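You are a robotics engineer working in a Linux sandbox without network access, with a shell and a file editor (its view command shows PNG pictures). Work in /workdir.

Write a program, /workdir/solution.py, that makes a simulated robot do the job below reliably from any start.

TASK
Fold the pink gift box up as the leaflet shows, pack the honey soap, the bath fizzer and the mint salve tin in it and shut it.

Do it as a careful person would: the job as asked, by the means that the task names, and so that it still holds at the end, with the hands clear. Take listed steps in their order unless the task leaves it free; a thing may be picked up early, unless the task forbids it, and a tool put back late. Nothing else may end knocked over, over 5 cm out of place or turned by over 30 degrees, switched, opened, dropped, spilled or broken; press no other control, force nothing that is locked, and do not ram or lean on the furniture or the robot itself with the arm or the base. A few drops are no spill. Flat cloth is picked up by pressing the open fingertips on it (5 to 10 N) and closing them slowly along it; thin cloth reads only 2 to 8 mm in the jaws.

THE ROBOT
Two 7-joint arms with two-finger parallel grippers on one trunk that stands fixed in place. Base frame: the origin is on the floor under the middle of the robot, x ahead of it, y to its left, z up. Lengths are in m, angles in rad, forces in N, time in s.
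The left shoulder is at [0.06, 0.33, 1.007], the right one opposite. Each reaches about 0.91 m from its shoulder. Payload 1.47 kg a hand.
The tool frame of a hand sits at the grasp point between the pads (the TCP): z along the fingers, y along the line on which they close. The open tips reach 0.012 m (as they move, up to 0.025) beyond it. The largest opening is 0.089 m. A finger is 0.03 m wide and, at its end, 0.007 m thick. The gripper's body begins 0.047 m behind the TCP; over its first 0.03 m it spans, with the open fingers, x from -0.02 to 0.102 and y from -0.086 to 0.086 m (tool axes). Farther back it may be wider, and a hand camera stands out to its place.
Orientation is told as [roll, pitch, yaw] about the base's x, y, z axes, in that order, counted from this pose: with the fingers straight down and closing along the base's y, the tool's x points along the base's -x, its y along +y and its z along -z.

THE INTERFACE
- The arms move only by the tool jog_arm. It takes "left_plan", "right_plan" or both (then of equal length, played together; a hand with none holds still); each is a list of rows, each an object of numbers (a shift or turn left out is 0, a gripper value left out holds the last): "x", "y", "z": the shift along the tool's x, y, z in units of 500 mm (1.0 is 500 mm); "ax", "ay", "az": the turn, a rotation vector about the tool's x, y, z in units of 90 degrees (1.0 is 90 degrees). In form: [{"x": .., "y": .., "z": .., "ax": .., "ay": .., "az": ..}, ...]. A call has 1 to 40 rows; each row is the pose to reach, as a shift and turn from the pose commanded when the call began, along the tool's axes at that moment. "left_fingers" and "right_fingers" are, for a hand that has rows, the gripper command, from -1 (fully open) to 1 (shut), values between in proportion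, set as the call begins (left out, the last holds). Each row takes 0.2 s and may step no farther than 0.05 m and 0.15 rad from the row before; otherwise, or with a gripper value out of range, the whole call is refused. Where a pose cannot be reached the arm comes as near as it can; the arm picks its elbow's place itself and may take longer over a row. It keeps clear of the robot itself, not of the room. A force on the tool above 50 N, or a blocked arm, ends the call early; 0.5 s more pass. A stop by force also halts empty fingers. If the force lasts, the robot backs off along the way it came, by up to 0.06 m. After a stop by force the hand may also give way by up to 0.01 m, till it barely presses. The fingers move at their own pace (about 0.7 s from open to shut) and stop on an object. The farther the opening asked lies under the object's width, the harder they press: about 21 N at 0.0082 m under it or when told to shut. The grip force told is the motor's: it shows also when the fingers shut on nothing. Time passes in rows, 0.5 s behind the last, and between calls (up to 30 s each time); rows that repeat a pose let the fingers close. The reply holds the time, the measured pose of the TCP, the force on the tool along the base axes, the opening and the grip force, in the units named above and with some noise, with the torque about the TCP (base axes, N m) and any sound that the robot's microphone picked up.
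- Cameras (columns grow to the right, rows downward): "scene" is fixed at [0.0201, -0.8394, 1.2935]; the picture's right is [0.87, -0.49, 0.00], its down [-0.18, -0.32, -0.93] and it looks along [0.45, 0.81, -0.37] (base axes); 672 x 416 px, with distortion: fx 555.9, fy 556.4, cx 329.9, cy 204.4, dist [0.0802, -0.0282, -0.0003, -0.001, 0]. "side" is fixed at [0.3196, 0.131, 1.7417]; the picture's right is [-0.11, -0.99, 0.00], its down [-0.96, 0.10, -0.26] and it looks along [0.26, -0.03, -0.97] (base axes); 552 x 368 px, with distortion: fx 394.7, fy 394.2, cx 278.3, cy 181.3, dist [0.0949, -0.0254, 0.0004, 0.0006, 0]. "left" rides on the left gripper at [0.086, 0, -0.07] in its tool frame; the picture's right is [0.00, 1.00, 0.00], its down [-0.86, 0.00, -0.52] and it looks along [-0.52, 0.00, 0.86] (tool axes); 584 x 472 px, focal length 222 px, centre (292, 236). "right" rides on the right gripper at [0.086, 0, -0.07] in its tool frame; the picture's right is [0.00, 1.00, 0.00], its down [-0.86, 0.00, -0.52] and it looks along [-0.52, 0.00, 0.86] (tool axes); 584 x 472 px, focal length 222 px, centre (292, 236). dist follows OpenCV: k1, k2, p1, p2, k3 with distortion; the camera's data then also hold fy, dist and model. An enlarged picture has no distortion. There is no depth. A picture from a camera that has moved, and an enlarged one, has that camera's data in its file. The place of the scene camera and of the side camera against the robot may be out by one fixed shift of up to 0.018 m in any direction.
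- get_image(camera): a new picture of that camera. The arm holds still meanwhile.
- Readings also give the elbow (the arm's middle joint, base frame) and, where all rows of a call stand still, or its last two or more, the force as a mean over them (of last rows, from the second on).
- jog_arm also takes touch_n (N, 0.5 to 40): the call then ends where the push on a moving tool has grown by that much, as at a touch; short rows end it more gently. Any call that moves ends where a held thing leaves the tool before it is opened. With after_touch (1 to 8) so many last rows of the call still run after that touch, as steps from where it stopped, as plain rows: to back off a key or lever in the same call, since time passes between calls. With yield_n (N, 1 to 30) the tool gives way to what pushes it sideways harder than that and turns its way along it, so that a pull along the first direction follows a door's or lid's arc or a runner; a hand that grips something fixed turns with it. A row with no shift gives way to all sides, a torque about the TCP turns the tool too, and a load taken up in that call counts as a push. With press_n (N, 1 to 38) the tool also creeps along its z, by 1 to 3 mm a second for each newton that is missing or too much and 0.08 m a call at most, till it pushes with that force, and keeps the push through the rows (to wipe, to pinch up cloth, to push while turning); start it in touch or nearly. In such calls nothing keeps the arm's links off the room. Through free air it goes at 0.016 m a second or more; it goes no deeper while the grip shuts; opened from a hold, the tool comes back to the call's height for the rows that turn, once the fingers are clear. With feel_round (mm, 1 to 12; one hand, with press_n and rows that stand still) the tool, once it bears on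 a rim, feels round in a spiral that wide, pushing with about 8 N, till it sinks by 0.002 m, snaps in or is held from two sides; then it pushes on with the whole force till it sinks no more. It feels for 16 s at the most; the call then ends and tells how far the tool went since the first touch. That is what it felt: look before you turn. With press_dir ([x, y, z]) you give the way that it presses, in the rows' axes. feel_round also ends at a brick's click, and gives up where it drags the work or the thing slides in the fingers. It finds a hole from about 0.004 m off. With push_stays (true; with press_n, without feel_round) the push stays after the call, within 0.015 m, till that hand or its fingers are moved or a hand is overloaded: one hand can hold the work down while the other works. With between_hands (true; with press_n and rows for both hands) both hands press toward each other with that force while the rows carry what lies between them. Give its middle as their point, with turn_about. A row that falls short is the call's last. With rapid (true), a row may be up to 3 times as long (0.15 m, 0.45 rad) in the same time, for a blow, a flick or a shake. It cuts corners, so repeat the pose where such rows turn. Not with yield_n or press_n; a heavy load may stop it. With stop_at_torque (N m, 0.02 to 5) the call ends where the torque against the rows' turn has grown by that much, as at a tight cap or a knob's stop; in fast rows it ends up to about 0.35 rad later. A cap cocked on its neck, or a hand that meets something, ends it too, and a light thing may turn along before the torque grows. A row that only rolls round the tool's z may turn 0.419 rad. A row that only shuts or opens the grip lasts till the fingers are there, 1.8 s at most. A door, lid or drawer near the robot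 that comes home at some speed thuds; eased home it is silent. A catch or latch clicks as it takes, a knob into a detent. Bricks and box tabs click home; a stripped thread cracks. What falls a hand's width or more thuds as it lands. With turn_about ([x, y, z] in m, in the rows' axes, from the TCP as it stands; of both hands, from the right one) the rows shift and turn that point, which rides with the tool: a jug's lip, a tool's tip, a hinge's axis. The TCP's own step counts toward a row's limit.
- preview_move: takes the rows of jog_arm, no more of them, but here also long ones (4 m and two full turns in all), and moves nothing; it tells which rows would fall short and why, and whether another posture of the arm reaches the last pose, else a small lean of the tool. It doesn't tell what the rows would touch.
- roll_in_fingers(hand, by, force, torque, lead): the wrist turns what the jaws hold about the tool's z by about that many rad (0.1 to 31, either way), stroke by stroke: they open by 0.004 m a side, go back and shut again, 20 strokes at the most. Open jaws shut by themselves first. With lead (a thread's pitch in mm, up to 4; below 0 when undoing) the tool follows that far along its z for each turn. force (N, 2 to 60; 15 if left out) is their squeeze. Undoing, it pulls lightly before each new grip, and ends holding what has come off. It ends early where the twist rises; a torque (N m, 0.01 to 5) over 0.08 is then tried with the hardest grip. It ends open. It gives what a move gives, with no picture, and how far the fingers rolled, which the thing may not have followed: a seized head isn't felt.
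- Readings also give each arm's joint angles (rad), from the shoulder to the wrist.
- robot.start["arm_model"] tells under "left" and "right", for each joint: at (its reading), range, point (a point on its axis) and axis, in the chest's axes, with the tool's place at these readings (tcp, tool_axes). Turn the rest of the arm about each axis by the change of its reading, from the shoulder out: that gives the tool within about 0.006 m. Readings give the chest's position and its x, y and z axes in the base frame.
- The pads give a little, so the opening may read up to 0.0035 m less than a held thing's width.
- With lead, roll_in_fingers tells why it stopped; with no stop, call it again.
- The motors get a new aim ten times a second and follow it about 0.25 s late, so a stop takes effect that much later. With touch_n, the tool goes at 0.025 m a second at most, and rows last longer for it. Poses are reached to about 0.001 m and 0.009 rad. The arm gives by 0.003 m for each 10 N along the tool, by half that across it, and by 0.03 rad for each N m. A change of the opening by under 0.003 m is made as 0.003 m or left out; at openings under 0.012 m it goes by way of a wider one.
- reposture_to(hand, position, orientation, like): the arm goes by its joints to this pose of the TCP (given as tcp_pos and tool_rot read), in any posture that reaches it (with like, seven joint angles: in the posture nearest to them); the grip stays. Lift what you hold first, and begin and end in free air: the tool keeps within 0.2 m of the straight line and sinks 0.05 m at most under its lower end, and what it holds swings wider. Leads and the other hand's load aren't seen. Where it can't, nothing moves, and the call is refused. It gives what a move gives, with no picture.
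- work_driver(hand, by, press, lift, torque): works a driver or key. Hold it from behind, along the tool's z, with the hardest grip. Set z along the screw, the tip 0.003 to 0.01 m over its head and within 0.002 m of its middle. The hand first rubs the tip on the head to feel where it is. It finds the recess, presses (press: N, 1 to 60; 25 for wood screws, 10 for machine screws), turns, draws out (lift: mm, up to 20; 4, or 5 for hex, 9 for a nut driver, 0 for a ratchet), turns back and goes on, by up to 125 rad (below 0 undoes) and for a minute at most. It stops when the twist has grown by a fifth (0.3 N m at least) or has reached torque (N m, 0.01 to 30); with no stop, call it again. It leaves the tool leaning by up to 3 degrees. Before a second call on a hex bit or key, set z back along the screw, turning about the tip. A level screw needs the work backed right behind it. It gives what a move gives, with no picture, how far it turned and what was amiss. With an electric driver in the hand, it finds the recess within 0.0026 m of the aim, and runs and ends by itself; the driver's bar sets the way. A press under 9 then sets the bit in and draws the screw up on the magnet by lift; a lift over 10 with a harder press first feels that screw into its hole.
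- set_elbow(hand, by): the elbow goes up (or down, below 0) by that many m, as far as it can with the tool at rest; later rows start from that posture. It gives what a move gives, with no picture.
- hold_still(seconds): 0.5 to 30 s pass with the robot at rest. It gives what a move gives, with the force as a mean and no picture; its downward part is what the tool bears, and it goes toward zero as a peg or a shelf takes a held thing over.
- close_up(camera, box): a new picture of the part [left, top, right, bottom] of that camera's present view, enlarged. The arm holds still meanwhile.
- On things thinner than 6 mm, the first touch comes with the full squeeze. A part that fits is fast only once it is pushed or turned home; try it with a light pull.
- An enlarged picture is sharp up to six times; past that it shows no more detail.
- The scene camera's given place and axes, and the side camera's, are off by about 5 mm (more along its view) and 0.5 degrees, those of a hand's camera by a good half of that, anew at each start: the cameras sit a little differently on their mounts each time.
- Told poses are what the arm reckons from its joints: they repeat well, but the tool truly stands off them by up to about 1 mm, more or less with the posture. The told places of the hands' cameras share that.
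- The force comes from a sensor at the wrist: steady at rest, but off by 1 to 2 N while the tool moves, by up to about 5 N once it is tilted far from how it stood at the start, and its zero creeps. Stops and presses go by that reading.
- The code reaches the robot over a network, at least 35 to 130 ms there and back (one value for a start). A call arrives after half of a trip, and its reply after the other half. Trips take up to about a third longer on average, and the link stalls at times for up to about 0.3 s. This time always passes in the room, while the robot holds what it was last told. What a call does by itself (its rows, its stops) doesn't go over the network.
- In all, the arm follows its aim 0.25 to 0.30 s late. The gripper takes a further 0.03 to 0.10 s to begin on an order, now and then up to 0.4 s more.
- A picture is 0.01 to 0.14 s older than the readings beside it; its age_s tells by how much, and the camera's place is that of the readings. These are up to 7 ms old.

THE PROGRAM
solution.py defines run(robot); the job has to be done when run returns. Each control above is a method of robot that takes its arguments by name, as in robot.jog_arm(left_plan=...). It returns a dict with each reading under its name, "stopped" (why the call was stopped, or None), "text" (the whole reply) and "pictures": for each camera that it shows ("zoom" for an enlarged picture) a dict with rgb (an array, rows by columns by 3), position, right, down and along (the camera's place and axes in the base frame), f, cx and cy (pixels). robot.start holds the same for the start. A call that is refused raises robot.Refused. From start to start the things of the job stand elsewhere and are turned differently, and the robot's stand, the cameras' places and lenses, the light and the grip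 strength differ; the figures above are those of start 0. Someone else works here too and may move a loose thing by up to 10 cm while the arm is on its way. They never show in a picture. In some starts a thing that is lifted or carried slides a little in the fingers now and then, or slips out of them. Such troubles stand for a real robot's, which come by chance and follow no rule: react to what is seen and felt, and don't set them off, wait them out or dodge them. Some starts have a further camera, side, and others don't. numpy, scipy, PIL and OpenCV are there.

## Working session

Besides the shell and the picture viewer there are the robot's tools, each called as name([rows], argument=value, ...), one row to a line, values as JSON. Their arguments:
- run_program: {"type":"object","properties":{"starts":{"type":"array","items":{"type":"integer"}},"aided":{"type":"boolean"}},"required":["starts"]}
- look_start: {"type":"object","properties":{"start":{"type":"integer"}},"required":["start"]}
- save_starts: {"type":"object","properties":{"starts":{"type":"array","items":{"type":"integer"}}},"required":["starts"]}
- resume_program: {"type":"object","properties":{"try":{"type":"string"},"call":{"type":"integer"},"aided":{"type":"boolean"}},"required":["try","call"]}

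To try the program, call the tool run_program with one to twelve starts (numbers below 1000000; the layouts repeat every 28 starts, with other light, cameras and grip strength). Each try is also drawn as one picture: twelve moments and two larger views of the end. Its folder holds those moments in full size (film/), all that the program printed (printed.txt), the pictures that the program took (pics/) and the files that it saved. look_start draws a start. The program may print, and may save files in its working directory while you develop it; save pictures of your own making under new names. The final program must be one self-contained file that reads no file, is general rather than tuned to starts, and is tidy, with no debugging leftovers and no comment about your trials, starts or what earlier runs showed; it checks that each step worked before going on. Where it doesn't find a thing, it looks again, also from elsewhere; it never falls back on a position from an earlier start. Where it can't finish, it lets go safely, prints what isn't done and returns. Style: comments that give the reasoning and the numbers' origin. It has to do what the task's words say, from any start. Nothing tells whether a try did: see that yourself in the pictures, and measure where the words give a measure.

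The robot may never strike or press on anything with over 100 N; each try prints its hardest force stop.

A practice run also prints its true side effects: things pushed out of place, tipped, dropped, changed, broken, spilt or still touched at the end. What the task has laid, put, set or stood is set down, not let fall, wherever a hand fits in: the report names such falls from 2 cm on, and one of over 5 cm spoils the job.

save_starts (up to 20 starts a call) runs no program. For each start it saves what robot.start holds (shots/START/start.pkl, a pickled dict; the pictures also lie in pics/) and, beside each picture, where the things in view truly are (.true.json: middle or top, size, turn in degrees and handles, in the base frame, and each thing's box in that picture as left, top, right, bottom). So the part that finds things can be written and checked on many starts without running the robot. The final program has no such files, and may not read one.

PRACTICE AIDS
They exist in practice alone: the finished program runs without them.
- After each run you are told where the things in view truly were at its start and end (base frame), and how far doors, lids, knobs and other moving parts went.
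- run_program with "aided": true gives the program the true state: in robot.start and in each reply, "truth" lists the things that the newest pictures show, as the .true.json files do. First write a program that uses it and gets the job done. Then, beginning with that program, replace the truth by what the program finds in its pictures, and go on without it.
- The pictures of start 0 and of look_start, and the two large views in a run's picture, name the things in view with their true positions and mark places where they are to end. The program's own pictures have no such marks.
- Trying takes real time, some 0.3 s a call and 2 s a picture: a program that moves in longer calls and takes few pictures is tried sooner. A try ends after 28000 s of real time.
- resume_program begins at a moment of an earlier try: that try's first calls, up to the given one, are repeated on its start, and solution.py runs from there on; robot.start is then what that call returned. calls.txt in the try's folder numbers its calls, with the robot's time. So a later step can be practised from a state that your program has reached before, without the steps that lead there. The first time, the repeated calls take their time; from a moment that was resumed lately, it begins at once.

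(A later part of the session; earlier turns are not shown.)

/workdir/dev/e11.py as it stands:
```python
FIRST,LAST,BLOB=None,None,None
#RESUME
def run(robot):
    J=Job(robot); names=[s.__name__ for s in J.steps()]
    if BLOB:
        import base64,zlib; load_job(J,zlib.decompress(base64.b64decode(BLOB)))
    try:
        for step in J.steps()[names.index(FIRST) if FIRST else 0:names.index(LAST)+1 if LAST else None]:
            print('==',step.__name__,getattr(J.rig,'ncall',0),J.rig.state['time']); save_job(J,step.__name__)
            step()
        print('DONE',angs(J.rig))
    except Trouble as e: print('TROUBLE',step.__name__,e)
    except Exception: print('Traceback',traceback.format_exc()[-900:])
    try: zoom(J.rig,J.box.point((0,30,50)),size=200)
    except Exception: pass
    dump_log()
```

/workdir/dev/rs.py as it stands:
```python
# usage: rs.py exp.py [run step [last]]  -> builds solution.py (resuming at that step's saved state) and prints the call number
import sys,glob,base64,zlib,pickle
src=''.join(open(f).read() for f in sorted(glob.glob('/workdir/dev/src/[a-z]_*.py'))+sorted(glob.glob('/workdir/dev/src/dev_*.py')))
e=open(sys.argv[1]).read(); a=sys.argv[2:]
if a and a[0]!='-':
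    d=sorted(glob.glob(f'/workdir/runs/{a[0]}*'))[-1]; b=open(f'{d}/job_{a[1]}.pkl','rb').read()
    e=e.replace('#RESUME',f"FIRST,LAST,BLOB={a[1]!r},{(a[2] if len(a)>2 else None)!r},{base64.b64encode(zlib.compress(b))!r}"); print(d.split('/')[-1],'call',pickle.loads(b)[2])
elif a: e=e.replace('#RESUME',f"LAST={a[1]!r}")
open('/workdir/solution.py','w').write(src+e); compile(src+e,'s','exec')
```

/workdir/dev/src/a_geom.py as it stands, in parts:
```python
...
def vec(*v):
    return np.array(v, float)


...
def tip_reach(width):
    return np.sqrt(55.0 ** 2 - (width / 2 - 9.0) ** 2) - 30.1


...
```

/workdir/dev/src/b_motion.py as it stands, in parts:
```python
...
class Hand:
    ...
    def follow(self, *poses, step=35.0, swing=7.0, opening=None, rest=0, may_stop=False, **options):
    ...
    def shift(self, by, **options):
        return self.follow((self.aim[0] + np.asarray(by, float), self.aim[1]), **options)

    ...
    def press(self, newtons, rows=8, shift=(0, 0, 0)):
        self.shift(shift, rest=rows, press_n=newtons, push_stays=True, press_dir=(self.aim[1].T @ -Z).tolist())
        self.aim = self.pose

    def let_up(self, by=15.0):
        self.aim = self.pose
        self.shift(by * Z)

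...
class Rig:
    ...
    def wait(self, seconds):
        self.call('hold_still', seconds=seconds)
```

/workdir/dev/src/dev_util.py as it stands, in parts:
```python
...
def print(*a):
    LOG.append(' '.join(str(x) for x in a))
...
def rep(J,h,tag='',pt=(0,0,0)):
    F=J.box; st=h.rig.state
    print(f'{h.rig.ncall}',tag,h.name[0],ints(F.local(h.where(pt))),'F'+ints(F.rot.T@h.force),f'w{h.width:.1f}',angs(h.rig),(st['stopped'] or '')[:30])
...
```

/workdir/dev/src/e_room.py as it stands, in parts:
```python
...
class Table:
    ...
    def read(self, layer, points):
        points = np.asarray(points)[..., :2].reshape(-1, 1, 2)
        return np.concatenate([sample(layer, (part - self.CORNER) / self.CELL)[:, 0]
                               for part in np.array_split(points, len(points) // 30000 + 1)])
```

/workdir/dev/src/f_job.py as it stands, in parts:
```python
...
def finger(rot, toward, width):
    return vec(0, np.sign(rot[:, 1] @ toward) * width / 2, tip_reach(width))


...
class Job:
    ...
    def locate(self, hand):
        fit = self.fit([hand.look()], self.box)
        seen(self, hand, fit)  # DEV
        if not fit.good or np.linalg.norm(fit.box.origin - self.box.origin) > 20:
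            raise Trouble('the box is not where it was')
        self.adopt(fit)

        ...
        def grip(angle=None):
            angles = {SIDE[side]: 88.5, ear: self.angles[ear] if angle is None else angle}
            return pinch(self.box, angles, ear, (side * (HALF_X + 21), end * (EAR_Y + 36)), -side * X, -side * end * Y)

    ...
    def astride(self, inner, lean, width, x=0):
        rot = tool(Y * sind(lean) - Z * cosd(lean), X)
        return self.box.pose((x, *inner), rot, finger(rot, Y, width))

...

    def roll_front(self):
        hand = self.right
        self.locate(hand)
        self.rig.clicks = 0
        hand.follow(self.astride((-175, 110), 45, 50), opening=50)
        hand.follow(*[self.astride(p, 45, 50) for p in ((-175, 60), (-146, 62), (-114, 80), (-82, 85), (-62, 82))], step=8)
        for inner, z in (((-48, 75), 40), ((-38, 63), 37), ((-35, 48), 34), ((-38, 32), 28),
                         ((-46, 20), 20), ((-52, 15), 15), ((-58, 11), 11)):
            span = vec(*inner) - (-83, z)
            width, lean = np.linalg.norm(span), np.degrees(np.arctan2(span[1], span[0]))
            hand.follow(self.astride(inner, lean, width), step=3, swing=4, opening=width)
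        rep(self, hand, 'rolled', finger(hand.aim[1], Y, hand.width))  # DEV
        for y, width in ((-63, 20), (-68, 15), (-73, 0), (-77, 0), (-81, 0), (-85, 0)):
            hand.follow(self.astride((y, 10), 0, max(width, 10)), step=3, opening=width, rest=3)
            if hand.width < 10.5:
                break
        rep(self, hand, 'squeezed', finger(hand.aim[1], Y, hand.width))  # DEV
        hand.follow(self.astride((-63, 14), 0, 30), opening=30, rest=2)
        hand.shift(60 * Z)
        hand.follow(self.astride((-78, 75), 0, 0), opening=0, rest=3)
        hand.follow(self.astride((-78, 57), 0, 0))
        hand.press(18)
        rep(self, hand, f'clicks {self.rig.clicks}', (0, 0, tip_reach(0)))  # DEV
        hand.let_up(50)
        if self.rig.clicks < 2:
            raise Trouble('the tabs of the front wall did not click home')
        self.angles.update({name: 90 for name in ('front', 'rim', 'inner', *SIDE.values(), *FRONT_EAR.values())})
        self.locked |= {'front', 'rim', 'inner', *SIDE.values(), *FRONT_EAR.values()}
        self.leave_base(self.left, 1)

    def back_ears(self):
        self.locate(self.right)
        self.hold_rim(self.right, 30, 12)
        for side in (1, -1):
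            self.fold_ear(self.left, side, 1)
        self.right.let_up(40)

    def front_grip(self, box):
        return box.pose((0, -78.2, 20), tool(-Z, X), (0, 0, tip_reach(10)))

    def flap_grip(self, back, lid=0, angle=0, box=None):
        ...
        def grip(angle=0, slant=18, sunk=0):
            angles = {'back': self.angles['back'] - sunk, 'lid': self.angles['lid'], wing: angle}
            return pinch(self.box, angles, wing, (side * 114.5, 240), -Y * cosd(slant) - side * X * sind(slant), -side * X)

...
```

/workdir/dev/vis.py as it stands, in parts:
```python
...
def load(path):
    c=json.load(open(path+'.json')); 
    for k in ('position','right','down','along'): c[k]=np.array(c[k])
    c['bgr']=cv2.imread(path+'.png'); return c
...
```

```bash
cd /workdir && cat runs/043_start8/log.txt; tail -3 runs/043_start8/calls.txt
```

```text
== survey 0 0.0
8 see4 l 569 0.70 err 1.0,-0.1,0.0 
== feel_table 8 19.5
11 see5 l 250 0.87 err 1.6,-3.1,0.3 
level 739.5488943098134 edge 370.0
== make_room 15 34.5
20 see6 honey 547,-165 h20 l0 1.03 err 1,1,-2
23 grasp r -51,-280,30 F-0,-1,-0 w46.0  box=538,122,742,12,0 
27 down r -60,-314,30 F0,-0,0 w46.0  stopped in row 6 (right hand):
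== drag 31 59.4
33 see7 l 159 0.55 err 1.3,-2.8,0.4 
40 see8 l 170 0.60 err 0.9,-3.3,0.2 
47 see9 l 180 0.62 err 0.7,-3.2,0.2 
54 see10 l 186 0.65 err 1.4,-3.1,0.2 
61 see11 l 173 0.60 err 1.5,-3.3,0.2 
== calibrate_both 61 102.8
67 see14 l 644 0.95 err 0.2,-0.9,0.3 
mount [ 0.2  2.7 -3.1 -0.1 -0.  -0. ]
75 see17 r 583 0.95 err 0.1,0.1,-0.2 
mount [-0.9 -3.1 -1.1  0.2 -0.1 -0. ]
== first_side 77 126.4
79 see18 r 204 0.92 err -0.2,-0.0,0.2 
85 hold l -4,45,19 F2,-1,35 w90.5  box=535,100,741,11,0 
87 see19 r 147 0.98 err -0.4,-0.2,-0.2 
92 in r -133,-20,2 F-13,-3,6 w42.4  
102 lifted r -118,-20,34 F-12,-3,4 w42.4 LS=41 box=537,101,741,12,0 
104 set r -123,-19,29 F-0,-1,3 w40.3 LS=13 box=538,102,741,12,0 
107 pinch r -85,-20,58 F2,-1,-0 w3.1 LS=88 box=537,102,741,12,0 
ALARM stopped in row 3 (left hand): the held thing left the tool; 
113 carried r -87,-20,58 F-1,-1,0 w3.1 LS=89 box=515,151,742,0,0 
115 twisted r -56,-19,50 F-1,-1,1 w2.9 LS=121 box=516,152,742,0,0 
118 free r -129,-20,125 F1,-0,-0 w23.9 LS=71 box=516,151,742,0,0 
123 see20 l 131 0.90 err 1.1,-0.6,0.6 
125 pinch l -94,19,58 F0,0,3 w2.9 LS=82 box=517,150,742,0,0 
126 carried l -87,20,59 F-0,0,5 w2.9 LS=89 box=515,151,741,0,0 
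128 twisted l -36,19,32 F3,1,5 w3.1 LS=146 LFE=-24 LBE=-25 box=517,151,741,0,0 
130 carried l -88,20,58 F-1,2,6 w2.9 LS=88 LFE=-11 LBE=-11 box=515,101,741,0,0 
132 free l -92,20,148 F0,0,-0 w23.9  box=515,101,742,0,0 
== second_side 132 253.2
135 see21 l 174 0.98 err 0.9,-1.3,0.5 LS~90(87)
139 hold r 2,-45,22 F-4,-1,34 w89.7  box=516,102,741,0,0 
141 see22 l 108 0.96 err 0.0,-1.5,0.2 LS~91(87)
145 in l 133,21,3 F12,-0,-1 w42.1 RS=4 
154 lifted l 117,22,36 F10,2,4 w42.1 RS=47 box=515,102,741,0,0 
156 set l 125,20,29 F2,0,3 w40.0 RS=16 
159 pinch l 87,20,58 F-3,1,2 w3.1 RS=88 
163 twisted l 40,20,33 F-3,0,6 w3.1 RS=147 LS=87 RFE=-26 RBE=-27 box=517,103,741,0,0 
166 free l 88,20,147 F1,0,-1 w23.9 RS=88 RFE=-12 RBE=-12 box=517,103,742,0,0 
167 see23 l 136 0.73 err -0.0,-1.9,0.2 LS~91(87)
== front_ears 167 329.6
172 hold l 0,106,21 F-1,-0,19 w89.2  box=517,103,741,0,0 
175 see24 r 88 0.65 err 0.9,0.6,-0.1 LS~91(87) RS~92(88)
177 pinch r 94,-113,47 F1,-0,-0 w2.9 RFE=-10 
179 twisted r 68,-49,48 F0,-3,-0 w2.9 RFE=146 box=517,103,742,0,0 
182 free r 54,-80,123 F-0,-0,-0 w23.9 RFE=87 box=517,103,741,0,0 
185 see25 r 144 0.74 err 0.3,0.1,0.1 LS~91(87) RS~92(88)
187 pinch r -94,-114,47 F1,-1,-0 w3.1 LS=88 LFE=-10 box=517,103,742,0,0 
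189 twisted r -68,-48,47 F2,3,-0 w2.9 LFE=146 box=517,103,741,0,0 
192 free r -54,-80,123 F-0,-2,-1 w23.9 LFE=87 
== front_wall 192 396.5
199 hold l 1,46,20 F-1,-2,35 w89.2  
201 see26 r 97 0.82 err 0.5,0.5,-0.4 LS~92(88) RS~92(88)
207 in r 2,-182,2 F-2,-13,3 w42.4  box=518,104,741,0,0 
218 lifted r 2,-161,40 F-2,-11,7 w42.1 WT=19 IW=32 box=518,107,741,0,0 
220 set r 1,-172,29 F0,-1,2 w40.0 WT=1 IW=9 box=519,107,741,0,0 
222 arc r 1,-59,103 F-1,-2,3 w40.3 FW=61 WT=31 IW=42 
224 free r 1,-172,134 F0,-0,-0 w40.0 FW=26 WT=13 IW=19 
== roll_front 224 461.2
225 see27 r 86 0.75 err -1.4,0.0,0.1 LS~93(88) RS~92(88) WT~27(13) IW~9(19)
234 rolled r 3,-58,15 F-0,-3,6 w25.2 RFE=90 LFE=90 FW=90 WT=71 IW=86 
237 squeezed r 3,-74,11 F2,-3,2 w9.1 WT=67 IW=113 
242 clicks 0 r 2,-75,53 F-7,-3,19 w0.0 RS=90 LS=90 RFE=92 LFE=92 FW=52 WT=45 IW=77 
TROUBLE roll_front the tabs of the front wall did not click home
243 490.8 s jog_arm
244 490.9 s get_image
245 490.9 s close_up
```

View /workdir/runs/043_start8/film.png

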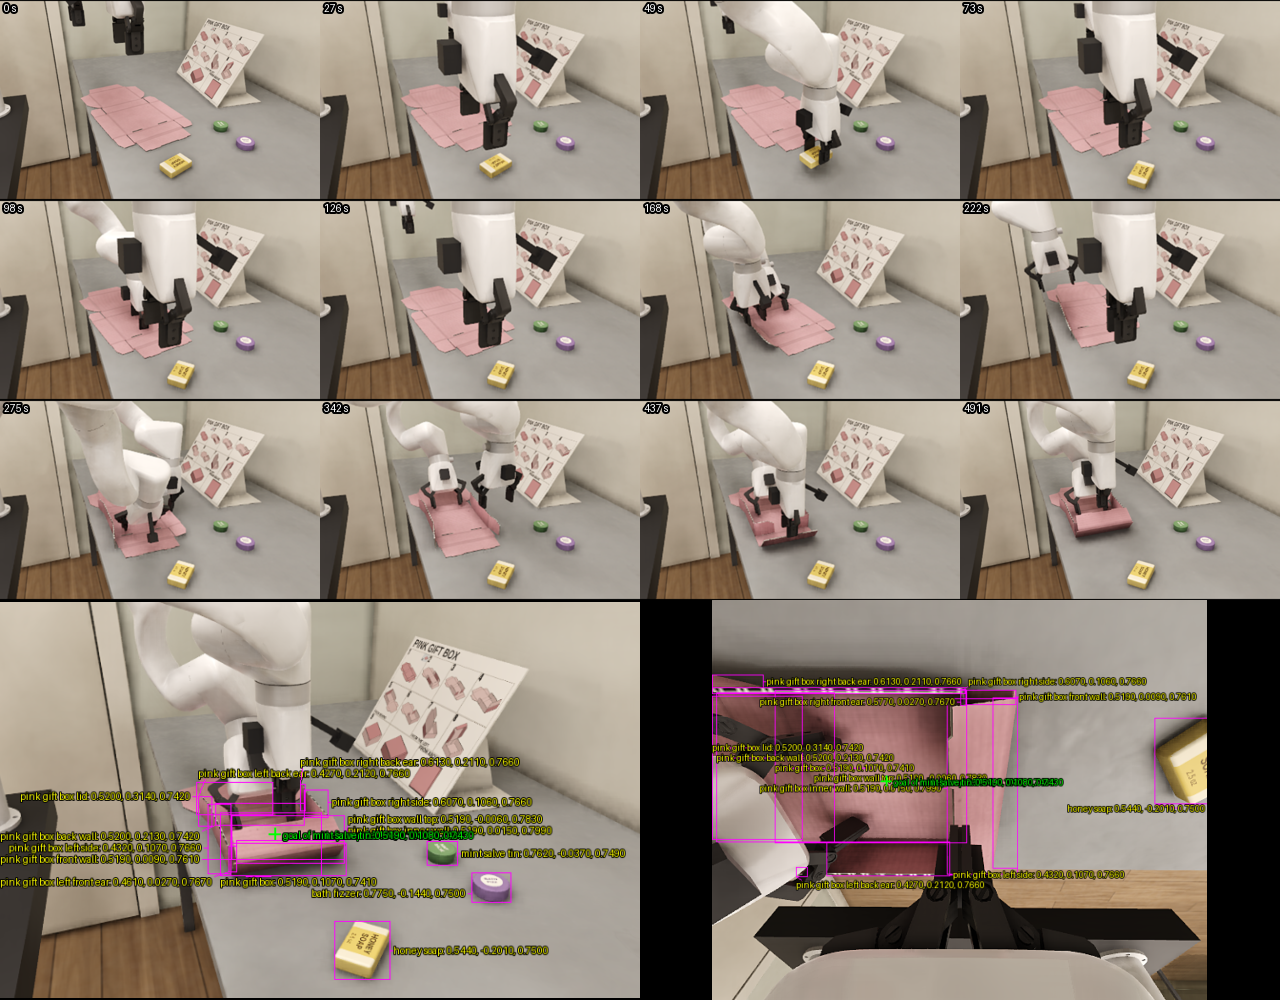

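```bash
cd /workdir && ls runs | tail -22; for r in 033 034 035; do echo "--- $r"; cat runs/${r}_*/log.txt 2>/dev/null | cut -c1-170 | tail -48; done
```

```text
025_start24
026_start8
027_start8
028_start8
029_start8
030_start8
031_start8
032_start8
033_start8
034_start8
035_start8
036_start8
037_start8
038_start8
039_start8
040_start8
041_start8
042_start13
042_start22
042_start6
042_start7
043_start8
--- 033
--- 034
--- 035
```

```bash
cd /workdir && grep -n "def " dev/bak/src_042/e_fold.py; sed -n '/def front_wall/,/def back_ears/p' dev/bak/src_042/e_fold.py; sed -n '/def edge_lift/,/def side_grip/p' dev/bak/src_042/e_fold.py
```

```text
5:def finger(rot, toward, width):
9:def raised(pose, height):
13:def backed(pose, by):
18:    def __init__(self, rig):
22:    def locate(self):
25:    def wait(self, seconds):
28:    def drag(self, hand, goal):
43:    def hold_base(self, hand, end, newtons=30, brace=(0, 0, 0), offset=40):
57:    def leave_base(self, hand, end):
62:    def edge_lift(self, hand, hinge, out, length, newtons, rise, cam):
92:    def wall_pose(self, side, end, angle, box=None):
96:    def raise_side(self, lifter, holder, side, end):
111:    def carry(self, hand, side, end, goal):
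117:    def crease_side(self, hand, side, end):
127:    def ear_pose(self, side, end, angle, wall=88):
133:    def fold_ear(self, hand, side, end, angle):
149:    def raise_front(self, hand):
165:    def astride(self, inner, lean, width):
169:    def roll_front(self, hand):
183:    def take(self, hand, pose, opening, then=(), away=60):
192:    def crease(self, hand, grip, start, angle, seconds=10):
198:    def let_go(self, hand, away=70):
203:    def hold_rim(self, hand, x=30, newtons=12):
211:    def back_ear(self, hand, side):
217:    def front_grip(self, box, x=0):
220:    def wing_grip(self, side, back, angle, slant):
224:    def flap_grip(self, back, lid, angle, box=None):
227:    def raise_back(self, goal):
250:    def fold_wing(self, side, back=38):
264:    def fold_flap(self, back=38):
272:    def lid_hand(self, spot, lean):
276:    def on_lid(self, ajar, gap=0):
282:    def tucker(self, y, z):
286:    def shut_lid(self):
    def edge_lift(self, hand, hinge, out, length, newtons, rise, cam):
        """Raise a flat flap by the friction of one fingertip on its cut edge; ends holding it up."""
        rot = tool(-out * sind(5) - Z * cosd(5), cam)
        tip = finger(rot, out, 40)
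        at = lambda r, z: self.box.pose(hinge + r * out + z * Z, rot, tip)
        hand.follow(at(length + 6, 90), opening=40)
        for attempt in range(4):
            hand.follow(at(length + 6, 6), rest=3)
            zero = hand.force
            push = lambda: (hand.force - zero) @ self.box.rot @ out
            height = lambda: self.box.local(hand.where(tip))[2]
            hand.touch(-9 * Z)
            reach, level = length - newtons / 2, height() - 0.5
            for _ in range(4):
                hand.follow(at(reach, level), step=3, rest=2)
                if push() > newtons - 1:
                    break
                reach -= (newtons - push()) / 1.8
            rep(hand, self.box, 'in', tip)
            while push() > 0.3 * newtons and height() < rise:
                level += 3.3
                reach -= 3.3 * np.tan(np.arcsin((height() + 1.5) / length)) + np.clip((newtons - push()) / 2.5, -1.5, 1.5)
                hand.follow(at(reach, level), step=1.2, rest=1)
            if push() > 0.3 * newtons:
                return at
            hand.follow(at(length + 6, height() + 3), step=4)
            rep(hand, self.box, 'slipped', tip)
            self.locate()
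        raise Trouble('no lift')

    def wall_pose(self, side, end, angle, box=None):
        out = vec(side * cosd(angle), 0, sind(angle))
        return (box or self.box).pose(vec(side * HALF_X, end * 20, MID) + 32 * out, tool(-out, end * Y), (0, 0, tip_reach(3)))

    def raise_side(self, lifter, holder, side, end):
        lifter.repose(self.box.pose((side * 120, end * 120, 160), tool(-Z, end * Y)))
        self.hold_base(holder, -end, 34, 4 * side * X)
        at = self.edge_lift(lifter, vec(side * HALF_X, end * 20, 0), side * X, 49.2, 13, 33, end * Y)
        self.wait(3)
        lifter.follow(at(36, 33.5), at(55, 20), step=4)
        self.locate()
        lifter.follow(at(55, 2), *[at(46 * cosd(a) + MID * sind(a), 49.2 * sind(a) - 8.5 - a / 7) for a in range(15, 91, 3)], step=4)
        lifter.follow(self.wall_pose(side, end, 90), step=5, opening=14)
        lifter.grip(0)
        rep(lifter, self.box, 'pinch')
        if lifter.width < 1.5:
            raise Trouble('side')
        self.leave_base(holder, -end)

    def carry(self, hand, side, end, goal):
        start = self.box
        steps = np.linspace(0, 1, 2 + int(abs(goal.yaw - start.yaw) / 5))[1:]
        hand.follow(*[self.wall_pose(side, end, 90, Frame(start.origin + t * (goal.origin - start.origin), start.yaw + t * (goal.yaw - start.yaw))) for t in steps], step=15)
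        self.box = goal

    def crease_side(self, hand, side, end):
        hand.follow(*[self.wall_pose(side, end, a) for a in np.linspace(95, 149, 12)])
        rep(hand, self.box, 'twist')
        self.wait(12)
        rep(hand, self.box, 'twisted')
        hand.follow(*[self.wall_pose(side, end, a) for a in np.linspace(143, 88, 11)])
        hand.grip(30)
        hand.shift(90 * Z)
        rep(hand, self.box, 'free')

    def ear_pose(self, side, end, angle, wall=88):
        upward, outward = vec(side * cosd(wall), 0, sind(wall)), vec(side * sind(wall), 0, -cosd(wall))
        along = cosd(angle) * end * Y - sind(angle) * outward
        spot = vec(side * HALF_X, end * EAR_Y, MID) + 21 * upward + 36 * along
        return self.box.pose(spot, tool(-upward, -side * along), (0, 0, tip_reach(3)))

    def fold_ear(self, hand, side, end, angle):
        first = start = self.ear_pose(side, end, -8)
        hand.repose(raised(start, 75))
        hand.follow(raised(start, 45), start, opening=36, step=15)
        hand.follow(first, opening=0, rest=3)
        rep(hand, self.box, 'pinch')
        if hand.width < 1.5:
            raise Trouble('ear')
        hand.follow(*[self.ear_pose(side, end, a) for a in np.linspace(0, angle, 24)])
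        self.wait(10)
        rep(hand, self.box, 'ear'); print('gap', handgap(self.rig))
        hand.follow(*[self.ear_pose(side, end, a) for a in np.linspace(angle, 88, 9)[1:]])
        hand.grip(24)
        hand.shift(75 * Z)
        rep(hand, self.box, 'free')

    def raise_front(self, hand):
        at = self.edge_lift(hand, vec(0, -130.6, 0), -Y, 53.6, 13, 38, X)
        rep(hand, self.box, 'lifted')
        self.wait(3)
        hand.follow(at(46, 38), at(60, 22), step=4)
        rep(hand, self.box, 'set')
        self.locate()
        arc = lambda a: at(np.interp(a, (8, 30), (98, 95)) * cosd(a) - WALL, 98 * sind(a) - 11 - a / 7)
        hand.follow(at(60, 2))
        for a in range(8, 90, 12):
            hand.follow(*[arc(a + b) for b in (0, 4, 8, 12)], step=4)
        rep(hand, self.box, 'arc')
        self.wait(5)
        hand.follow(at(-10, 74), at(36, 62), at(60, 62), at(60, 110), step=12)
        rep(hand, self.box, 'free')

    def astride(self, inner, lean, width):
        rot = tool(Y * sind(lean) - Z * cosd(lean), X)
        return self.box.pose((0, *inner), rot, finger(rot, Y, width))

    def roll_front(self, hand):
        hand.follow(self.astride((-175, 110), 45, 50), opening=50)
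        hand.follow(*[self.astride(p, 45, 50) for p in ((-175, 60), (-146, 62), (-114, 80), (-82, 85), (-62, 82))], step=8)
        rep(hand, self.box, 'upright')
        for inner, z in (((-48, 75), 40), ((-38, 63), 37), ((-35, 48), 34), ((-38, 32), 28), ((-46, 20), 20), ((-52, 15), 15), ((-58, 11), 11)):
            span = vec(*inner) - (-83, z)
            width, lean = np.linalg.norm(span), np.degrees(np.arctan2(span[1], span[0]))
            hand.follow(self.astride(inner, lean, width), step=3, swing=4, opening=width)
            rep(hand, self.box, f'roll {inner}', finger(hand.aim[1], self.box.rot @ Y, width))
        for y, w in ((-63, 20), (-68, 15), (-73, 0), (-77, 0), (-81, 0), (-85, 0)):
            hand.follow(self.astride((y, 10), 0, max(w, 10)), step=3, opening=w, rest=3)
            rep(hand, self.box, f'shut {y} g{hand.read("grasp_force")}', finger(hand.aim[1], self.box.rot @ Y, hand.width))
            if hand.width < 10.5: break

    def take(self, hand, pose, opening, then=(), away=60):
        hand.repose(backed(pose, away), [pose, *then])
        hand.follow(backed(pose, away - 5), opening=opening)
        hand.follow(pose, step=15)
        hand.follow(opening=0, rest=3)
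        rep(hand, self.box, 'pinch')
        if hand.width < 1.5:
            raise Trouble('missed')

    def crease(self, hand, grip, start, angle, seconds=10):
        hand.follow(*[grip(a) for a in np.linspace(start, angle, 24)[1:]])
        self.wait(seconds)
        rep(hand, self.box, f'twisted gap {handgap(self.rig)}')
        hand.follow(*[grip(a) for a in np.linspace(angle, 0.68 * (angle - 17), 9)[1:]])

    def let_go(self, hand, away=70):
        hand.grip(24)
        hand.follow(backed(hand.aim, away))
        rep(hand, self.box, 'free')

    def hold_rim(self, hand, x=30, newtons=12):
        spot = self.astride((-78, 60), 40, 0)
        spot = spot[0] + self.box.rot @ vec(x, 0, 0), spot[1]
        hand.follow(raised(spot, 40), spot, opening=0)
        hand.press(newtons)
        rep(hand, self.box, 'rim', (0, 0, tip_reach(0)))
        self.locate()

    def back_ear(self, hand, side):
        grip = lambda a: pinch(self.box, {('side', side): 89.5, ('back ear', side): a}, ('back ear', side), (side * 107.5, EAR_Y + 36), -side * X, -side * Y)
        self.take(hand, grip(-10), 36, [grip(70)])
        self.crease(hand, grip, -10, 146)
        self.let_go(hand)

    def front_grip(self, box, x=0):
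        return box.pose((x, -78.2, 20), tool(-Z, X), (0, 0, tip_reach(10)))

    def wing_grip(self, side, back, angle, slant):
        way = -Y * cosd(slant) - side * X * sind(slant)
        return pinch(self.box, {'back': back, ('wing', side): angle}, ('wing', side), (side * 114.5, 240), way, -side * X)

    def flap_grip(self, back, lid, angle, box=None):
        return pinch(box or self.box, {'back': back, 'lid': lid, 'flap': angle}, 'flap', (0, 300), -Y, X)

    def raise_back(self, goal):
        L, R = self.left, self.right
        R.let_up(25)
        self.locate()
        R.follow(raised(self.front_grip(self.box), 55), opening=30)
        R.follow(self.front_grip(self.box), step=15)
        R.grip(0)
        rep(R, self.box, 'front')
        self.box = goal
        R.follow(raised(self.front_grip(goal), 0.5), step=15)
        tipped = goal.tipped(vec(0, -83, 0), 15)
        R.follow(*[self.front_grip(goal.tipped(vec(0, -83, 0), a)) for a in (5, 10, 15)], swing=3)
        rep(R, self.box, 'tipped')
        self.take(L, self.flap_grip(-2, -1, 0, tipped), 40)
        for a in range(15, 91, 15):
            L.follow(*[backed(self.flap_grip(b, 0, 0, tipped), 2) for b in (a - 10, a - 5, a)], step=12)
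            rep(L, self.box, f'back {a}')
        self.wait(10)
        L.follow(*[self.flap_grip(b, 0, 0, tipped) for b in range(85, 45, -5)], step=15)
        self.let_go(L)
        R.follow(*[self.front_grip(goal.tipped(vec(0, -83, 0), a)) for a in (10, 5, 0)], swing=3)
        rep(R, self.box, 'level')

    def fold_wing(self, side, back=38):
        L = self.left
        first = lambda a: self.wing_grip(side, back, a, 18)
        self.take(L, first(0), 80, [first(60)])
        self.crease(L, first, 0, 120, 6)
        L.grip(24)
        L.follow(*[self.wing_grip(side, back, 69, s) for s in (18, 35, 52, 68)])
        L.follow(opening=0, rest=3)
        rep(L, self.box, 'again')
        L.follow(*[self.wing_grip(side, b, 69, 68) for b in (32, 26)], step=15)
        self.crease(L, lambda a: self.wing_grip(side, 26, a, 68), 69, 150)
        L.follow(*[self.wing_grip(side, b, 90, 68) for b in (32, back)], step=15)
        self.let_go(L)

    def fold_flap(self, back=38):
        L = self.left
        self.take(L, self.flap_grip(back, 0, 0), 80)
        L.follow(*[self.flap_grip(b, 0, 0) for b in (32, 26, 20)], step=15)
        self.crease(L, lambda a: self.flap_grip(20, 0, a), 0, 122, 6)
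        L.follow(*[self.flap_grip(b, 0, 70) for b in (26, 32, 36)], step=15)
        self.let_go(L)

    def lid_hand(self, spot, lean):
        rot = tool(-Y * sind(lean) - Z * cosd(lean), X)
        return self.box.pose((0, *spot), rot, finger(rot, -Y, 89))

    def on_lid(self, ajar, gap=0):
        lean = min(40, ajar + 7)
        reach = (89 * cosd(lean) - MID - gap) / cosd(ajar) if ajar <= 33 else np.interp(ajar, (33, 80), (73, 95))
        clear = MID + 6.3 * max(0, sind(ajar - lean))
        return self.lid_hand((HALF_Y - reach * cosd(ajar) + clear * sind(ajar), MID + WALL + reach * sind(ajar) + clear * cosd(ajar)), lean)

    def tucker(self, y, z):
        rot = tool(Y * sind(55) - Z * cosd(55), X)
        return self.box.pose((0, y, z), rot, (0, 6.3 * np.sign(rot[2, 1]), tip_reach(0)))

    def shut_lid(self):
        L, R = self.left, self.right
        R.repose(self.tucker(-130, 110))
        R.follow(self.tucker(-100, 45), self.tucker(-84, 40), opening=0, step=12)
        swing = lambda a, r: self.lid_hand((HALF_Y + r * cosd(a) + 5, MID + r * sind(a)), 40)
        L.repose(self.lid_hand((310, 170), 40))
        L.follow(self.lid_hand((300, 90), 40), opening=89)
        L.follow(*[swing(a, np.interp(a, (65, 88), (178, 145))) for a in range(24, 89, 4)], step=12)
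        rep(L, self.box, 'upright')
        for a in (70, 50, 35, 22):
            L.follow(*[self.on_lid(b, 5) for b in (a + 10, a + 5, a)], step=6)
            rep(L, self.box, f'ajar {a}')
        R.follow(self.tucker(-105, 45), self.tucker(-108, 88), self.tucker(-88, 89), step=10)
        self.box = Frame(self.box.point((0, 5, 0)), self.box.yaw)
        for y, z in ((-80, 86), (-72, 83), (-63, 80)):
            R.follow(self.tucker(y, z), step=3)
            rep(R, self.box, f'push {y}')
        for a, y, z in ((19, -63, 72), (16, -64, 66), (13, -67, 65), (10, -70, 65)):
            L.follow(self.on_lid(a), step=3)
            R.follow(self.tucker(y, z), step=3)
            rep(R, self.box, f'down {a} L{L.force}')
        zoom(self.rig, self.box.point((0, 0, 50)), size=130)
        R.follow(self.tucker(-100, 70), self.tucker(-140, 110), step=10)
        for a in (6, 2):
            L.follow(self.on_lid(a, 1), step=2)
            rep(L, self.box, f'home {a}')
        L.press(14)
        rep(L, self.box, f'press')
        self.wait(10)
        for h in (6, 15, 100):
            L.let_up(h)
            rep(L, self.box, 'up')
        for t in range(3):
            self.wait(20)
            rep(L, self.box, 'later')
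        zoom(self.rig, self.box.point((0, 0, 50)), size=130)
```

```bash
cd /workdir && for r in 029 033 034 035; do echo "--- $r"; grep -A45 -m1 -E "^[0-9]* ?in r .*-18[0-9]|lifted" runs/${r}_*/printed.txt | cut -c1-150 | head -34; done; echo; head -c 1800 runs/034_start8/printed.txt
```

```text
--- 029
in r 1,-182,1 F-1,-12,4 w42.1 RS=81 LS=80 RFE=80 LFE=81 RBE=-1 box=[501, 152, 741],0,0 
42 r 1,-182,2 F0,-12,-0 w42.1  
41 r 2,-181,5 F-1,-13,-0 w42.1 WT=2 IW=2 box=[501, 153, 741],0,0 
41 r 2,-180,8 F1,-13,1 w42.1 WT=4 IW=3 
40 r 2,-179,12 F0,-13,1 w42.1 WT=5 IW=5 
39 r 1,-178,15 F0,-12,1 w42.1 FW=1 WT=7 IW=7 
38 r 2,-177,19 F-0,-13,2 w42.4 WT=9 IW=9 box=[501, 154, 741],0,0 
36 r 1,-175,23 F-0,-12,2 w42.4 WT=11 IW=11 
34 r 2,-173,26 F-0,-13,3 w42.1 WT=14 IW=13 
32 r 2,-171,30 F-1,-13,4 w42.1 WT=18 IW=15 
29 r 2,-167,34 F-0,-12,4 w42.1 FW=-0 WT=22 IW=18 box=[502, 155, 741],0,0 
26 r 2,-163,38 F-1,-11,6 w42.1 WT=25 IW=23 
lifted r 2,-144,64 F-1,-11,6 w42.1  
set r 0,-172,47 F0,-0,-0 w40.0 WT=10 IW=9 
arc 20 r 0,-157,44 F-1,-6,1 w40.8 FW=1 WT=17 IW=16 
arc 32 r 0,-147,61 F-0,-5,2 w40.8 FW=6 WT=24 IW=22 
arc 44 r 0,-134,75 F-0,-4,1 w40.8 FW=14 WT=30 IW=24 
arc 56 r 0,-119,87 F-0,-4,0 w40.3 FW=22 WT=36 
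arc 68 r 0,-101,95 F-0,-4,1 w40.3 FW=32 WT=45 
arc 80 r 0,-81,100 F0,-3,2 w40.3 FW=44 WT=52 
arc 92 r 0,-60,100 F2,-2,2 w40.3 RS=80 RFE=82 LFE=82 FW=59 WT=56 IW=23 
free r -0,-172,136 F-0,-0,0 w40.0 RFE=80 LFE=81 FW=26 WT=27 IW=9 
upright r -1,-94,81 F-0,-2,0 w55.6 RS=78 LS=78 RFE=82 LFE=82 FW=63 WT=45 IW=15 
roll 15 r 0,-83,87 F0,-2,0 w55.6 FW=66 
roll 30 r 0,-71,83 F0,-2,1 w55.6 LS=78 RFE=84 LFE=84 FW=71 WT=48 IW=17 box=[502, 154, 741],0,0 
roll 45 r 0,-62,78 F0,-2,2 w55.9 RS=77 RFE=85 LFE=85 FW=75 WT=53 IW=18 
roll 60 r 0,-55,73 F-0,-1,4 w56.4 RFE=88 LFE=88 FW=77 WT=55 IW=21 
roll 75 r 0,-49,66 F-0,1,6 w57.7 RS=79 LS=79 RFE=87 LFE=86 FW=74 WT=58 IW=26 
roll 90 r 0,-44,57 F0,1,5 w58.5 FW=73 WT=60 
roll 105 r 1,-41,55 F-3,-1,15 w46.8 RS=81 LS=81 RFE=100 LFE=100 FW=80 WT=69 IW=20 
roll 120 r 1,-44,51 F-7,-6,22 w39.3 RS=84 LS=84 RFE=113 LFE=113 FW=92 IW=16 
roll 135 r 1,-48,52 F-10,-8,32 w33.5 WT=70 IW=14 
roll 150 r 1,-51,53 F-13,-9,41 w27.3 WT=72 IW=12 
roll 165 r 1,-55,54 F-12,-6,45 w17.9 RS=86 LS=86 WT=75 IW=10 
--- 033
in r 1,-182,1 F-2,-14,4 w42.4  box=[500, 153, 741],0,0 
lifted r 2,-144,64 F-3,-12,7 w42.4 WT=27 IW=22 box=[501, 155, 741],0,0 
set r -0,-172,48 F0,-0,0 w40.0 WT=11 IW=8 box=[501, 156, 741],0,0 
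arc r 0,-60,100 F-0,-3,2 w40.3 FW=59 WT=58 IW=21 box=[501, 155, 741],0,0 
free r 0,-173,136 F-0,-1,0 w40.0 FW=26 WT=27 IW=8 
upright r 0,-99,79 F0,-3,1 w40.0 RFE=89 LFE=89 FW=80 WT=44 IW=13 
roll (-58, 72) r 0,-89,72 F-1,-4,3 w40.3 RFE=90 LFE=90 FW=90 WT=40 
roll (-52, 66) r 0,-84,70 F-1,-4,2 w43.2 WT=50 IW=16 
roll (-48, 60) r 0,-79,69 F-1,-4,3 w43.7 LFE=91 WT=58 IW=18 
roll (-46, 55) r 0,-75,68 F-1,-3,3 w43.7 WT=65 
roll (-45, 50) r 0,-73,67 F-2,-5,5 w41.6 RS=88 WT=73 IW=19 
roll (-46, 43) r 1,-71,64 F-2,-4,5 w39.3 LS=89 WT=83 
roll (-48, 37) r 1,-70,61 F-1,-4,6 w36.4 WT=90 IW=20 
roll (-53, 30) r 1,-72,57 F-3,-9,10 w26.8 RS=90 LS=90 WT=98 IW=35 
roll (-58, 26) r 1,-70,55 F-1,-4,7 w27.3 LFE=90 IW=39 
roll (-65, 22) r 2,-74,53 F-2,-4,9 w20.0 IW=56 
shut r 1,-76,53 F-1,-2,12 w17.9 FW=89 WT=97 IW=62 
open r 1,-74,53 F-2,1,2 w40.0 FW=87 WT=89 IW=47 
up r 0,-78,125 F-0,-1,-0 w39.5 RS=88 LS=87 RFE=86 LFE=87 FW=52 WT=55 IW=31 
--- 034
--- 035

upright r 0,-96,80 F0,-3,0 w49.9 RS=87 LS=87 RFE=88 LFE=88 RBE=-11 LBE=-10 FW=78 WT=45 IW=13 box=[501, 155, 741],0,0 
roll (-48, 75) r 0,-49,75 F0,-3,1 w50.4 LFE=89 FW=88 WT=47 IW=14 
roll (-38, 63) r -0,-38,63 F-0,-3,2 w53.3 RFE=92 LFE=92 FW=91 WT=59 IW=18 
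roll (-35, 48) r 0,-35,48 F-1,-2,3 w50.4 RS=88 LS=88 WT=76 IW=20 
ALARM stopped in row 4 (right hand): the held thing left the tool; the commanded pose is now the measured one
roll (-38, 32) r 0,-37,33 F1,-1,3 w45.5 RS=90 LS=90 WT=95 
ALARM stopped in row 4 (right hand): the held thing left the tool; the commanded pose is now the measured one
roll (-46, 20) r -0,-46,21 F-1,1,2 w37.2 RFE=90 LFE=90 WT=98 IW=38 
ALARM stopped in row 2 (right hand): the held thing left the tool; the commanded pose is now the measured one
roll (-52, 15) r -0,-52,16 F-1,1,3 w31.7 WT=97 IW=50 
roll (-58, 11) r 1,-58,14 F-1,-1,5 w23.9 FW=90 IW=61 
shut -63 g10.5 r 1,-60,14 F-1,-0,6 w23.1 IW=63 
shut -68 g16.9 r 0,-62,14 F-1,3,5 w21.3 WT=89 IW=73 
shut -73 g22.2 r 1,-65,14 F1,4,4 w19.2 FW=89 WT=84 IW=82 
shut -77 g19.0 r 0,-66,14 F1,8,3 w17.9 WT=80 IW=88 
shut -81 g22.1 r -0,-75,15 F1,8,5 w9.6 FW=90 WT=71 IW=109 box=[501, 153, 741],-1,0 
open r -1,-80,40 F0,-0,-0 w40.3 WT=77 IW=102 
up r -0,-87,115 F-0,-1,-0 w40.3  
```

```bash
cd /workdir && cat > dev/pf.py <<'E'
import pickle,sys,glob,numpy as np
np.set_printoptions(precision=1,suppress=True)
for f in sorted(glob.glob(sys.argv[1]+'*/f*.pkl'))[int(sys.argv[2]):int(sys.argv[3])]:
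    d=pickle.load(open(f,'rb')); print(f[-8:],d[0],round(d[1],1),'prior',d[5],round(d[6],1))
E
python3 dev/pf.py runs/043 0 9; sed -n '30,62p;220,243p' runs/043_start8/calls.txt | tr '\n' ';'
```

```text
f004.pkl [538.  122.9 737.6] 12.0 prior [600. 150. 740.] 0.0
f005.pkl [538.6 119.9 737.6] 12.1 prior [538.  122.9 737.6] 12.0
f007.pkl [539.3 119.2 739.5] 12.1 prior [538.6 119.9 739.5] 12.1
f008.pkl [525.9 100.7 739.5] 11.5 prior [525.  100.  739.5] 12.1
f009.pkl [535.7  98.8 739.5] 11.7 prior [535.  100.  739.5] 11.5
f010.pkl [527.4  90.9 739.5] 11.5 prior [525.   90.  739.5] 11.7
f011.pkl [535.5  96.7 739.5] 11.5 prior [535.  100.  739.5] 11.5
f014.pkl [534.2  99.1 739.5] 11.6 prior [535.5  96.7 739.5] 11.5
f017.pkl [534.1 100.1 739.5] 11.1 prior [534.2  99.1 739.5] 11.6
30 58.0 s jog_arm;31 59.4 s reposture_to;32 61.8 s reposture_to;33 61.8 s get_image;34 65.0 s jog_arm;35 67.4 s jog_arm;36 68.8 s jog_arm;37 69.6 s jog_arm;38 71.2 s jog_arm;39 73.1 s reposture_to;40 73.1 s get_image;41 75.7 s jog_arm;42 78.1 s jog_arm;43 79.1 s jog_arm;44 80.0 s jog_arm;45 81.8 s jog_arm;46 82.9 s reposture_to;47 82.9 s get_image;48 86.2 s jog_arm;49 88.6 s jog_arm;50 89.6 s jog_arm;51 90.6 s jog_arm;52 92.2 s jog_arm;53 93.2 s reposture_to;54 93.3 s get_image;55 95.7 s jog_arm;56 98.1 s jog_arm;57 99.1 s jog_arm;58 99.9 s jog_arm;59 101.5 s jog_arm;60 102.8 s reposture_to;61 102.8 s get_image;62 105.5 s reposture_to;220 441.1 s jog_arm;221 449.7 s jog_arm;222 451.5 s jog_arm;223 457.1 s hold_still;224 461.2 s jog_arm;225 461.3 s get_image;226 463.2 s jog_arm;227 468.6 s jog_arm;228 470.4 s jog_arm;229 471.8 s jog_arm;230 473.3 s jog_arm;231 474.7 s jog_arm;232 476.6 s jog_arm;233 477.6 s jog_arm;234 478.6 s jog_arm;235 480.0 s jog_arm;236 481.4 s jog_arm;237 482.8 s jog_arm;238 484.0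 s jog_arm;239 485.0 s jog_arm;240 486.6 s jog_arm;241 487.4 s jog_arm;242 489.8 s jog_arm;243 490.8 s jog_arm;
```

```bash
cd /workdir && python3 - <<'E'
s=open('dev/e11.py').read()
pre='''
def roll_front(self):
        hand = self.right
        self.locate(hand)
        self.rig.clicks = 0
        hand.follow(self.astride((-175, 110), 45, 50), opening=50)
        hand.follow(*[self.astride(p, 45, 50) for p in ((-175, 60), (-146, 62), (-114, 80))], step=8)
        rep(self, hand, 'up', finger(hand.aim[1], Y, hand.width))
        def go(inner, outer):
            span = vec(*inner) - outer
            width, lean = np.linalg.norm(span), np.degrees(np.arctan2(span[1], span[0]))
            hand.follow(self.astride(inner, lean, width), step=3, swing=4, opening=width)
            rep(self, hand, f'roll {inner}', finger(hand.aim[1], Y, hand.width))
        for inner, outer in (((-92, 74), (-114, 44)), ((-76, 66), (-93, 40)), ((-71, 61), (-84, 37)), ((-68, 56), (-83, 32)), ((-66, 51), (-83, 27)), ((-66, 47), (-83, 23))):
            go(inner, outer)
        self.rig.wait(8)
        rep(self, hand, 'held', finger(hand.aim[1], Y, hand.width))
        for inner, z in (((-58, 50), 27), ((-38, 46), 32), ((-38, 32), 28), ((-46, 20), 20), ((-52, 15), 15), ((-58, 11), 11)):
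            go(inner, (-83, z))
        for y, width in ((-63, 20), (-68, 15), (-73, 0), (-77, 0), (-81, 0), (-85, 0)):
            hand.follow(self.astride((y, 10), 0, max(width, 10)), step=3, opening=width, rest=3)
            rep(self, hand, f'shut {y}', finger(hand.aim[1], Y, hand.width))
            if hand.width < 10.5:
                break
        for n in (10, 20, 30, 38):
            hand.press(n)
            rep(self, hand, f'press {n} c{self.rig.clicks}', finger(hand.aim[1], Y, hand.width))
        hand.grip(20)
        rep(self, hand, f'open c{self.rig.clicks}', finger(hand.aim[1], Y, hand.width))
        hand.follow(self.astride((-63, 14), 0, 30), opening=30, rest=2)
        hand.shift(60 * Z)
        rep(self, hand, 'off')
        hand.follow(self.astride((-78, 75), 0, 0), opening=0, rest=3)
        hand.follow(self.astride((-78, 57), 0, 0))
        hand.press(18)
        rep(self, hand, f'clicks {self.rig.clicks}', (0, 0, tip_reach(0)))
        hand.let_up(50)
        rep(self, hand, 'off')
Job.roll_front=roll_front
'''
open('dev/e12.py','w').write(pre+s)
E
python3 dev/rs.py dev/e12.py 043 roll_front roll_front
```

```text
043_start8 call 224
```

resume_program(try="043_start8", call=224, aided=true)

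```text
start 8: the program ran to its end; ended at 524 s after 37 calls; force stops 0; side effects: gift box is still touched; picture: runs/044_start8/film.png
truly, at the start (base frame, m): pink gift box middle [0.537, 0.123, 0.741], turned 12.0 degrees; honey soap middle [0.546, -0.166, 0.75], turned -160.0 degrees; pink gift box inside top [0.537, 0.124, 0.743], turned 12.0 degrees; bath fizzer middle [0.775, -0.144, 0.75], turned -23.0 degrees; mint salve tin middle [0.762, -0.037, 0.749], turned -95.0 degrees; pink gift box left side middle [0.428, 0.1, 0.741], turned to 0.0 degrees (shut 90.0, open 0.0); pink gift box left back ear middle [0.407, 0.203, 0.741], turned to 0.0 degrees (shut 90.0, open 0.0); pink gift box left front ear middle [0.45, -0.005, 0.741], turned to -0.0 degrees (shut 90.0, open 0.0); pink gift box back wall middle [0.515, 0.227, 0.741], turned to -0.0 degrees (shut 90.0, open 0.0); pink gift box left lid wing middle [0.395, 0.308, 0.741], turned to 0.0 degrees (shut 90.0, open 0.0); pink gift box inner wall middle [0.57, -0.036, 0.741], turned to 0.0 degrees (shut 90.0, open 0.0); pink gift box wall top middle [0.564, -0.009, 0.741], turned to -0.0 degrees (shut 90.0, open 0.0); pink gift box front wall middle [0.559, 0.019, 0.741], turned to -0.0 degrees (shut 90.0, open 0.0); pink gift box lid middle [0.495, 0.325, 0.741], turned to 0.0 degrees (shut 90.0, open 0.0); pink gift box right side middle [0.646, 0.145, 0.741], turned to 0.0 degrees (shut 90.0, open 0.0); pink gift box right back ear middle [0.624, 0.249, 0.741], turned to 0.0 degrees (shut 90.0, open 0.0)
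truly, at the end (base frame, m): pink gift box middle [0.52, 0.106, 0.741], turned 0.0 degrees; honey soap middle [0.544, -0.201, 0.75], turned -135.0 degrees; pink gift box inside top [0.52, 0.108, 0.743], turned 0.0 degrees; bath fizzer middle [0.775, -0.144, 0.75], turned -23.0 degrees; mint salve tin middle [0.762, -0.037, 0.749], turned -95.0 degrees; pink gift box wall top middle [0.519, 0.027, 0.791], turned to 90.6 degrees (shut 90.0, open 0.0); pink gift box back wall middle [0.52, 0.212, 0.741], turned to 0.0 degrees (shut 90.0, open 0.0); pink gift box front wall middle [0.519, 0.024, 0.766], turned to 89.4 degrees (shut 90.0, open 0.0); pink gift box inner wall middle [0.519, 0.031, 0.766], turned to 88.6 degrees (shut 90.0, open 0.0); pink gift box left side middle [0.433, 0.107, 0.766], turned to 89.6 degrees (shut 90.0, open 0.0); pink gift box right side middle [0.606, 0.105, 0.766], turned to 89.8 degrees (shut 90.0, open 0.0); pink gift box left front ear middle [0.462, 0.028, 0.766], turned to 89.6 degrees (shut 90.0, open 0.0); pink gift box right front ear middle [0.576, 0.027, 0.766], turned to 89.6 degrees (shut 90.0, open 0.0); pink gift box left back ear middle [0.429, 0.212, 0.766], turned to -10.9 degrees (shut 90.0, open 0.0); pink gift box right back ear middle [0.613, 0.21, 0.766], turned to -12.2 degrees (shut 90.0, open 0.0); pink gift box lid middle [0.521, 0.313, 0.742], turned to -0.0 degrees (shut 90.0, open 0.0)
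truly, parts that move: pink gift box left side turns from 90 (shut) to 0 (open) degrees: 0 at the start, 0 to 146.5 on the way, 89.6 at the end; pink gift box left back ear turns from 90 (shut) to 0 (open) degrees: 0 at the start, -24.6 to 0 on the way, -10.9 at the end; pink gift box left front ear turns from 90 (shut) to 0 (open) degrees: -0 at the start, -24.2 to 146.4 on the way, 89.6 at the end; pink gift box back wall turns from 90 (shut) to 0 (open) degrees: -0 at the start, -0.1 to 0.2 on the way, 0 at the end; pink gift box left lid wing turns from 90 (shut) to 0 (open) degrees: 0 at the start, 0 to 0 on the way, 0 at the end; pink gift box inner wall turns from 90 (shut) to 0 (open) degrees: 0 at the start, 0 to 109 on the way, 88.6 at the end; pink gift box wall top turns from 90 (shut) to 0 (open) degrees: -0 at the start, -0 to 97.5 on the way, 90.6 at the end; pink gift box front wall turns from 90 (shut) to 0 (open) degrees: -0 at the start, -0 to 90.6 on the way, 89.4 at the end
DONE
```

```bash
cd /workdir; cat runs/044_start8/log.txt
```

```text
== roll_front 224 461.2
225 see1 r 86 0.74 err 0.0,-0.6,-0.4 LS~92(88) RS~92(88) WT~27(13) IW~9(19)
227 up r 2,-114,80 F-0,-2,-0 w49.9 RS=88 LS=88 RFE=87 LFE=87 RBE=-12 LBE=-11 FW=51 WT=20 IW=28 box=519,107,741,0,0 
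228 roll (-92, 74) r 2,-92,75 F1,-3,1 w36.9 FW=63 WT=25 IW=33 
229 roll (-76, 66) r 2,-76,69 F-1,-4,5 w32.0 RFE=88 LFE=88 FW=74 WT=30 IW=40 
ALARM stopped in row 3 (right hand): the held thing left the tool;
231 roll (-71, 61) r 2,-69,64 F1,-2,7 w27.3 RFE=90 LFE=90 FW=90 WT=25 IW=31 
232 roll (-68, 56) r 2,-67,62 F-2,-4,12 w28.1 WT=31 IW=37 
233 roll (-66, 51) r 2,-65,56 F0,-3,8 w30.4 WT=50 IW=39 
234 roll (-66, 47) r 2,-64,54 F-1,-4,12 w32.0 WT=58 
235 held r 2,-65,53 F-1,-4,11 w31.7 FW=89 WT=65 
236 roll (-58, 50) r 0,-58,51 F0,-3,3 w34.3 RFE=91 LFE=91 FW=90 WT=68 IW=33 
237 roll (-38, 46) r -0,-37,45 F-1,-1,2 w47.6 RFE=90 LFE=90 IW=36 
238 roll (-38, 32) r 1,-38,31 F-0,-0,2 w44.7 LS=89 WT=82 IW=39 
ALARM stopped in row 4 (right hand): the held thing left the tool;
240 roll (-46, 20) r 0,-45,21 F0,-0,3 w37.7 RS=90 LS=90 WT=96 IW=40 
ALARM stopped in row 2 (right hand): the held thing left the tool;
242 roll (-52, 15) r 0,-51,16 F-0,1,3 w32.5 WT=98 IW=50 
ALARM stopped in row 2 (right hand): the held thing left the tool;
244 roll (-58, 11) r 1,-58,13 F0,0,3 w25.2 IW=60 
245 shut -63 r 1,-59,13 F-1,0,4 w23.7 FW=89 WT=96 IW=64 
246 shut -68 r 1,-62,13 F1,3,4 w21.6 WT=89 IW=74 box=519,106,741,0,0 
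247 shut -73 r 0,-64,13 F2,5,3 w19.5 WT=83 IW=83 
248 shut -77 r 0,-74,13 F-0,4,5 w9.1 FW=90 WT=71 IW=109 
249 press 10 c0 r 0,-74,13 F-2,2,11 w9.1  
250 press 20 c0 r 1,-74,12 F-6,-1,19 w9.6 WT=78 IW=103 
251 press 30 c2 r 2,-74,6 F-8,-4,27 w9.1 WT=81 IW=99 
252 press 38 c2 r 3,-74,4 F-12,-7,37 w9.1  
253 open c2 r 3,-66,1 F-8,-1,31 w21.6  
255 off r -3,-81,76 F-0,-0,-0 w29.6 IW=97 
258 clicks 2 r -1,-79,53 F-6,-3,18 w0.0 RFE=91 LFE=91 WT=90 IW=89 box=520,106,741,0,0 
259 off r -2,-81,115 F-0,0,-0 w0.0 RFE=90 LFE=90 
DONE 
```

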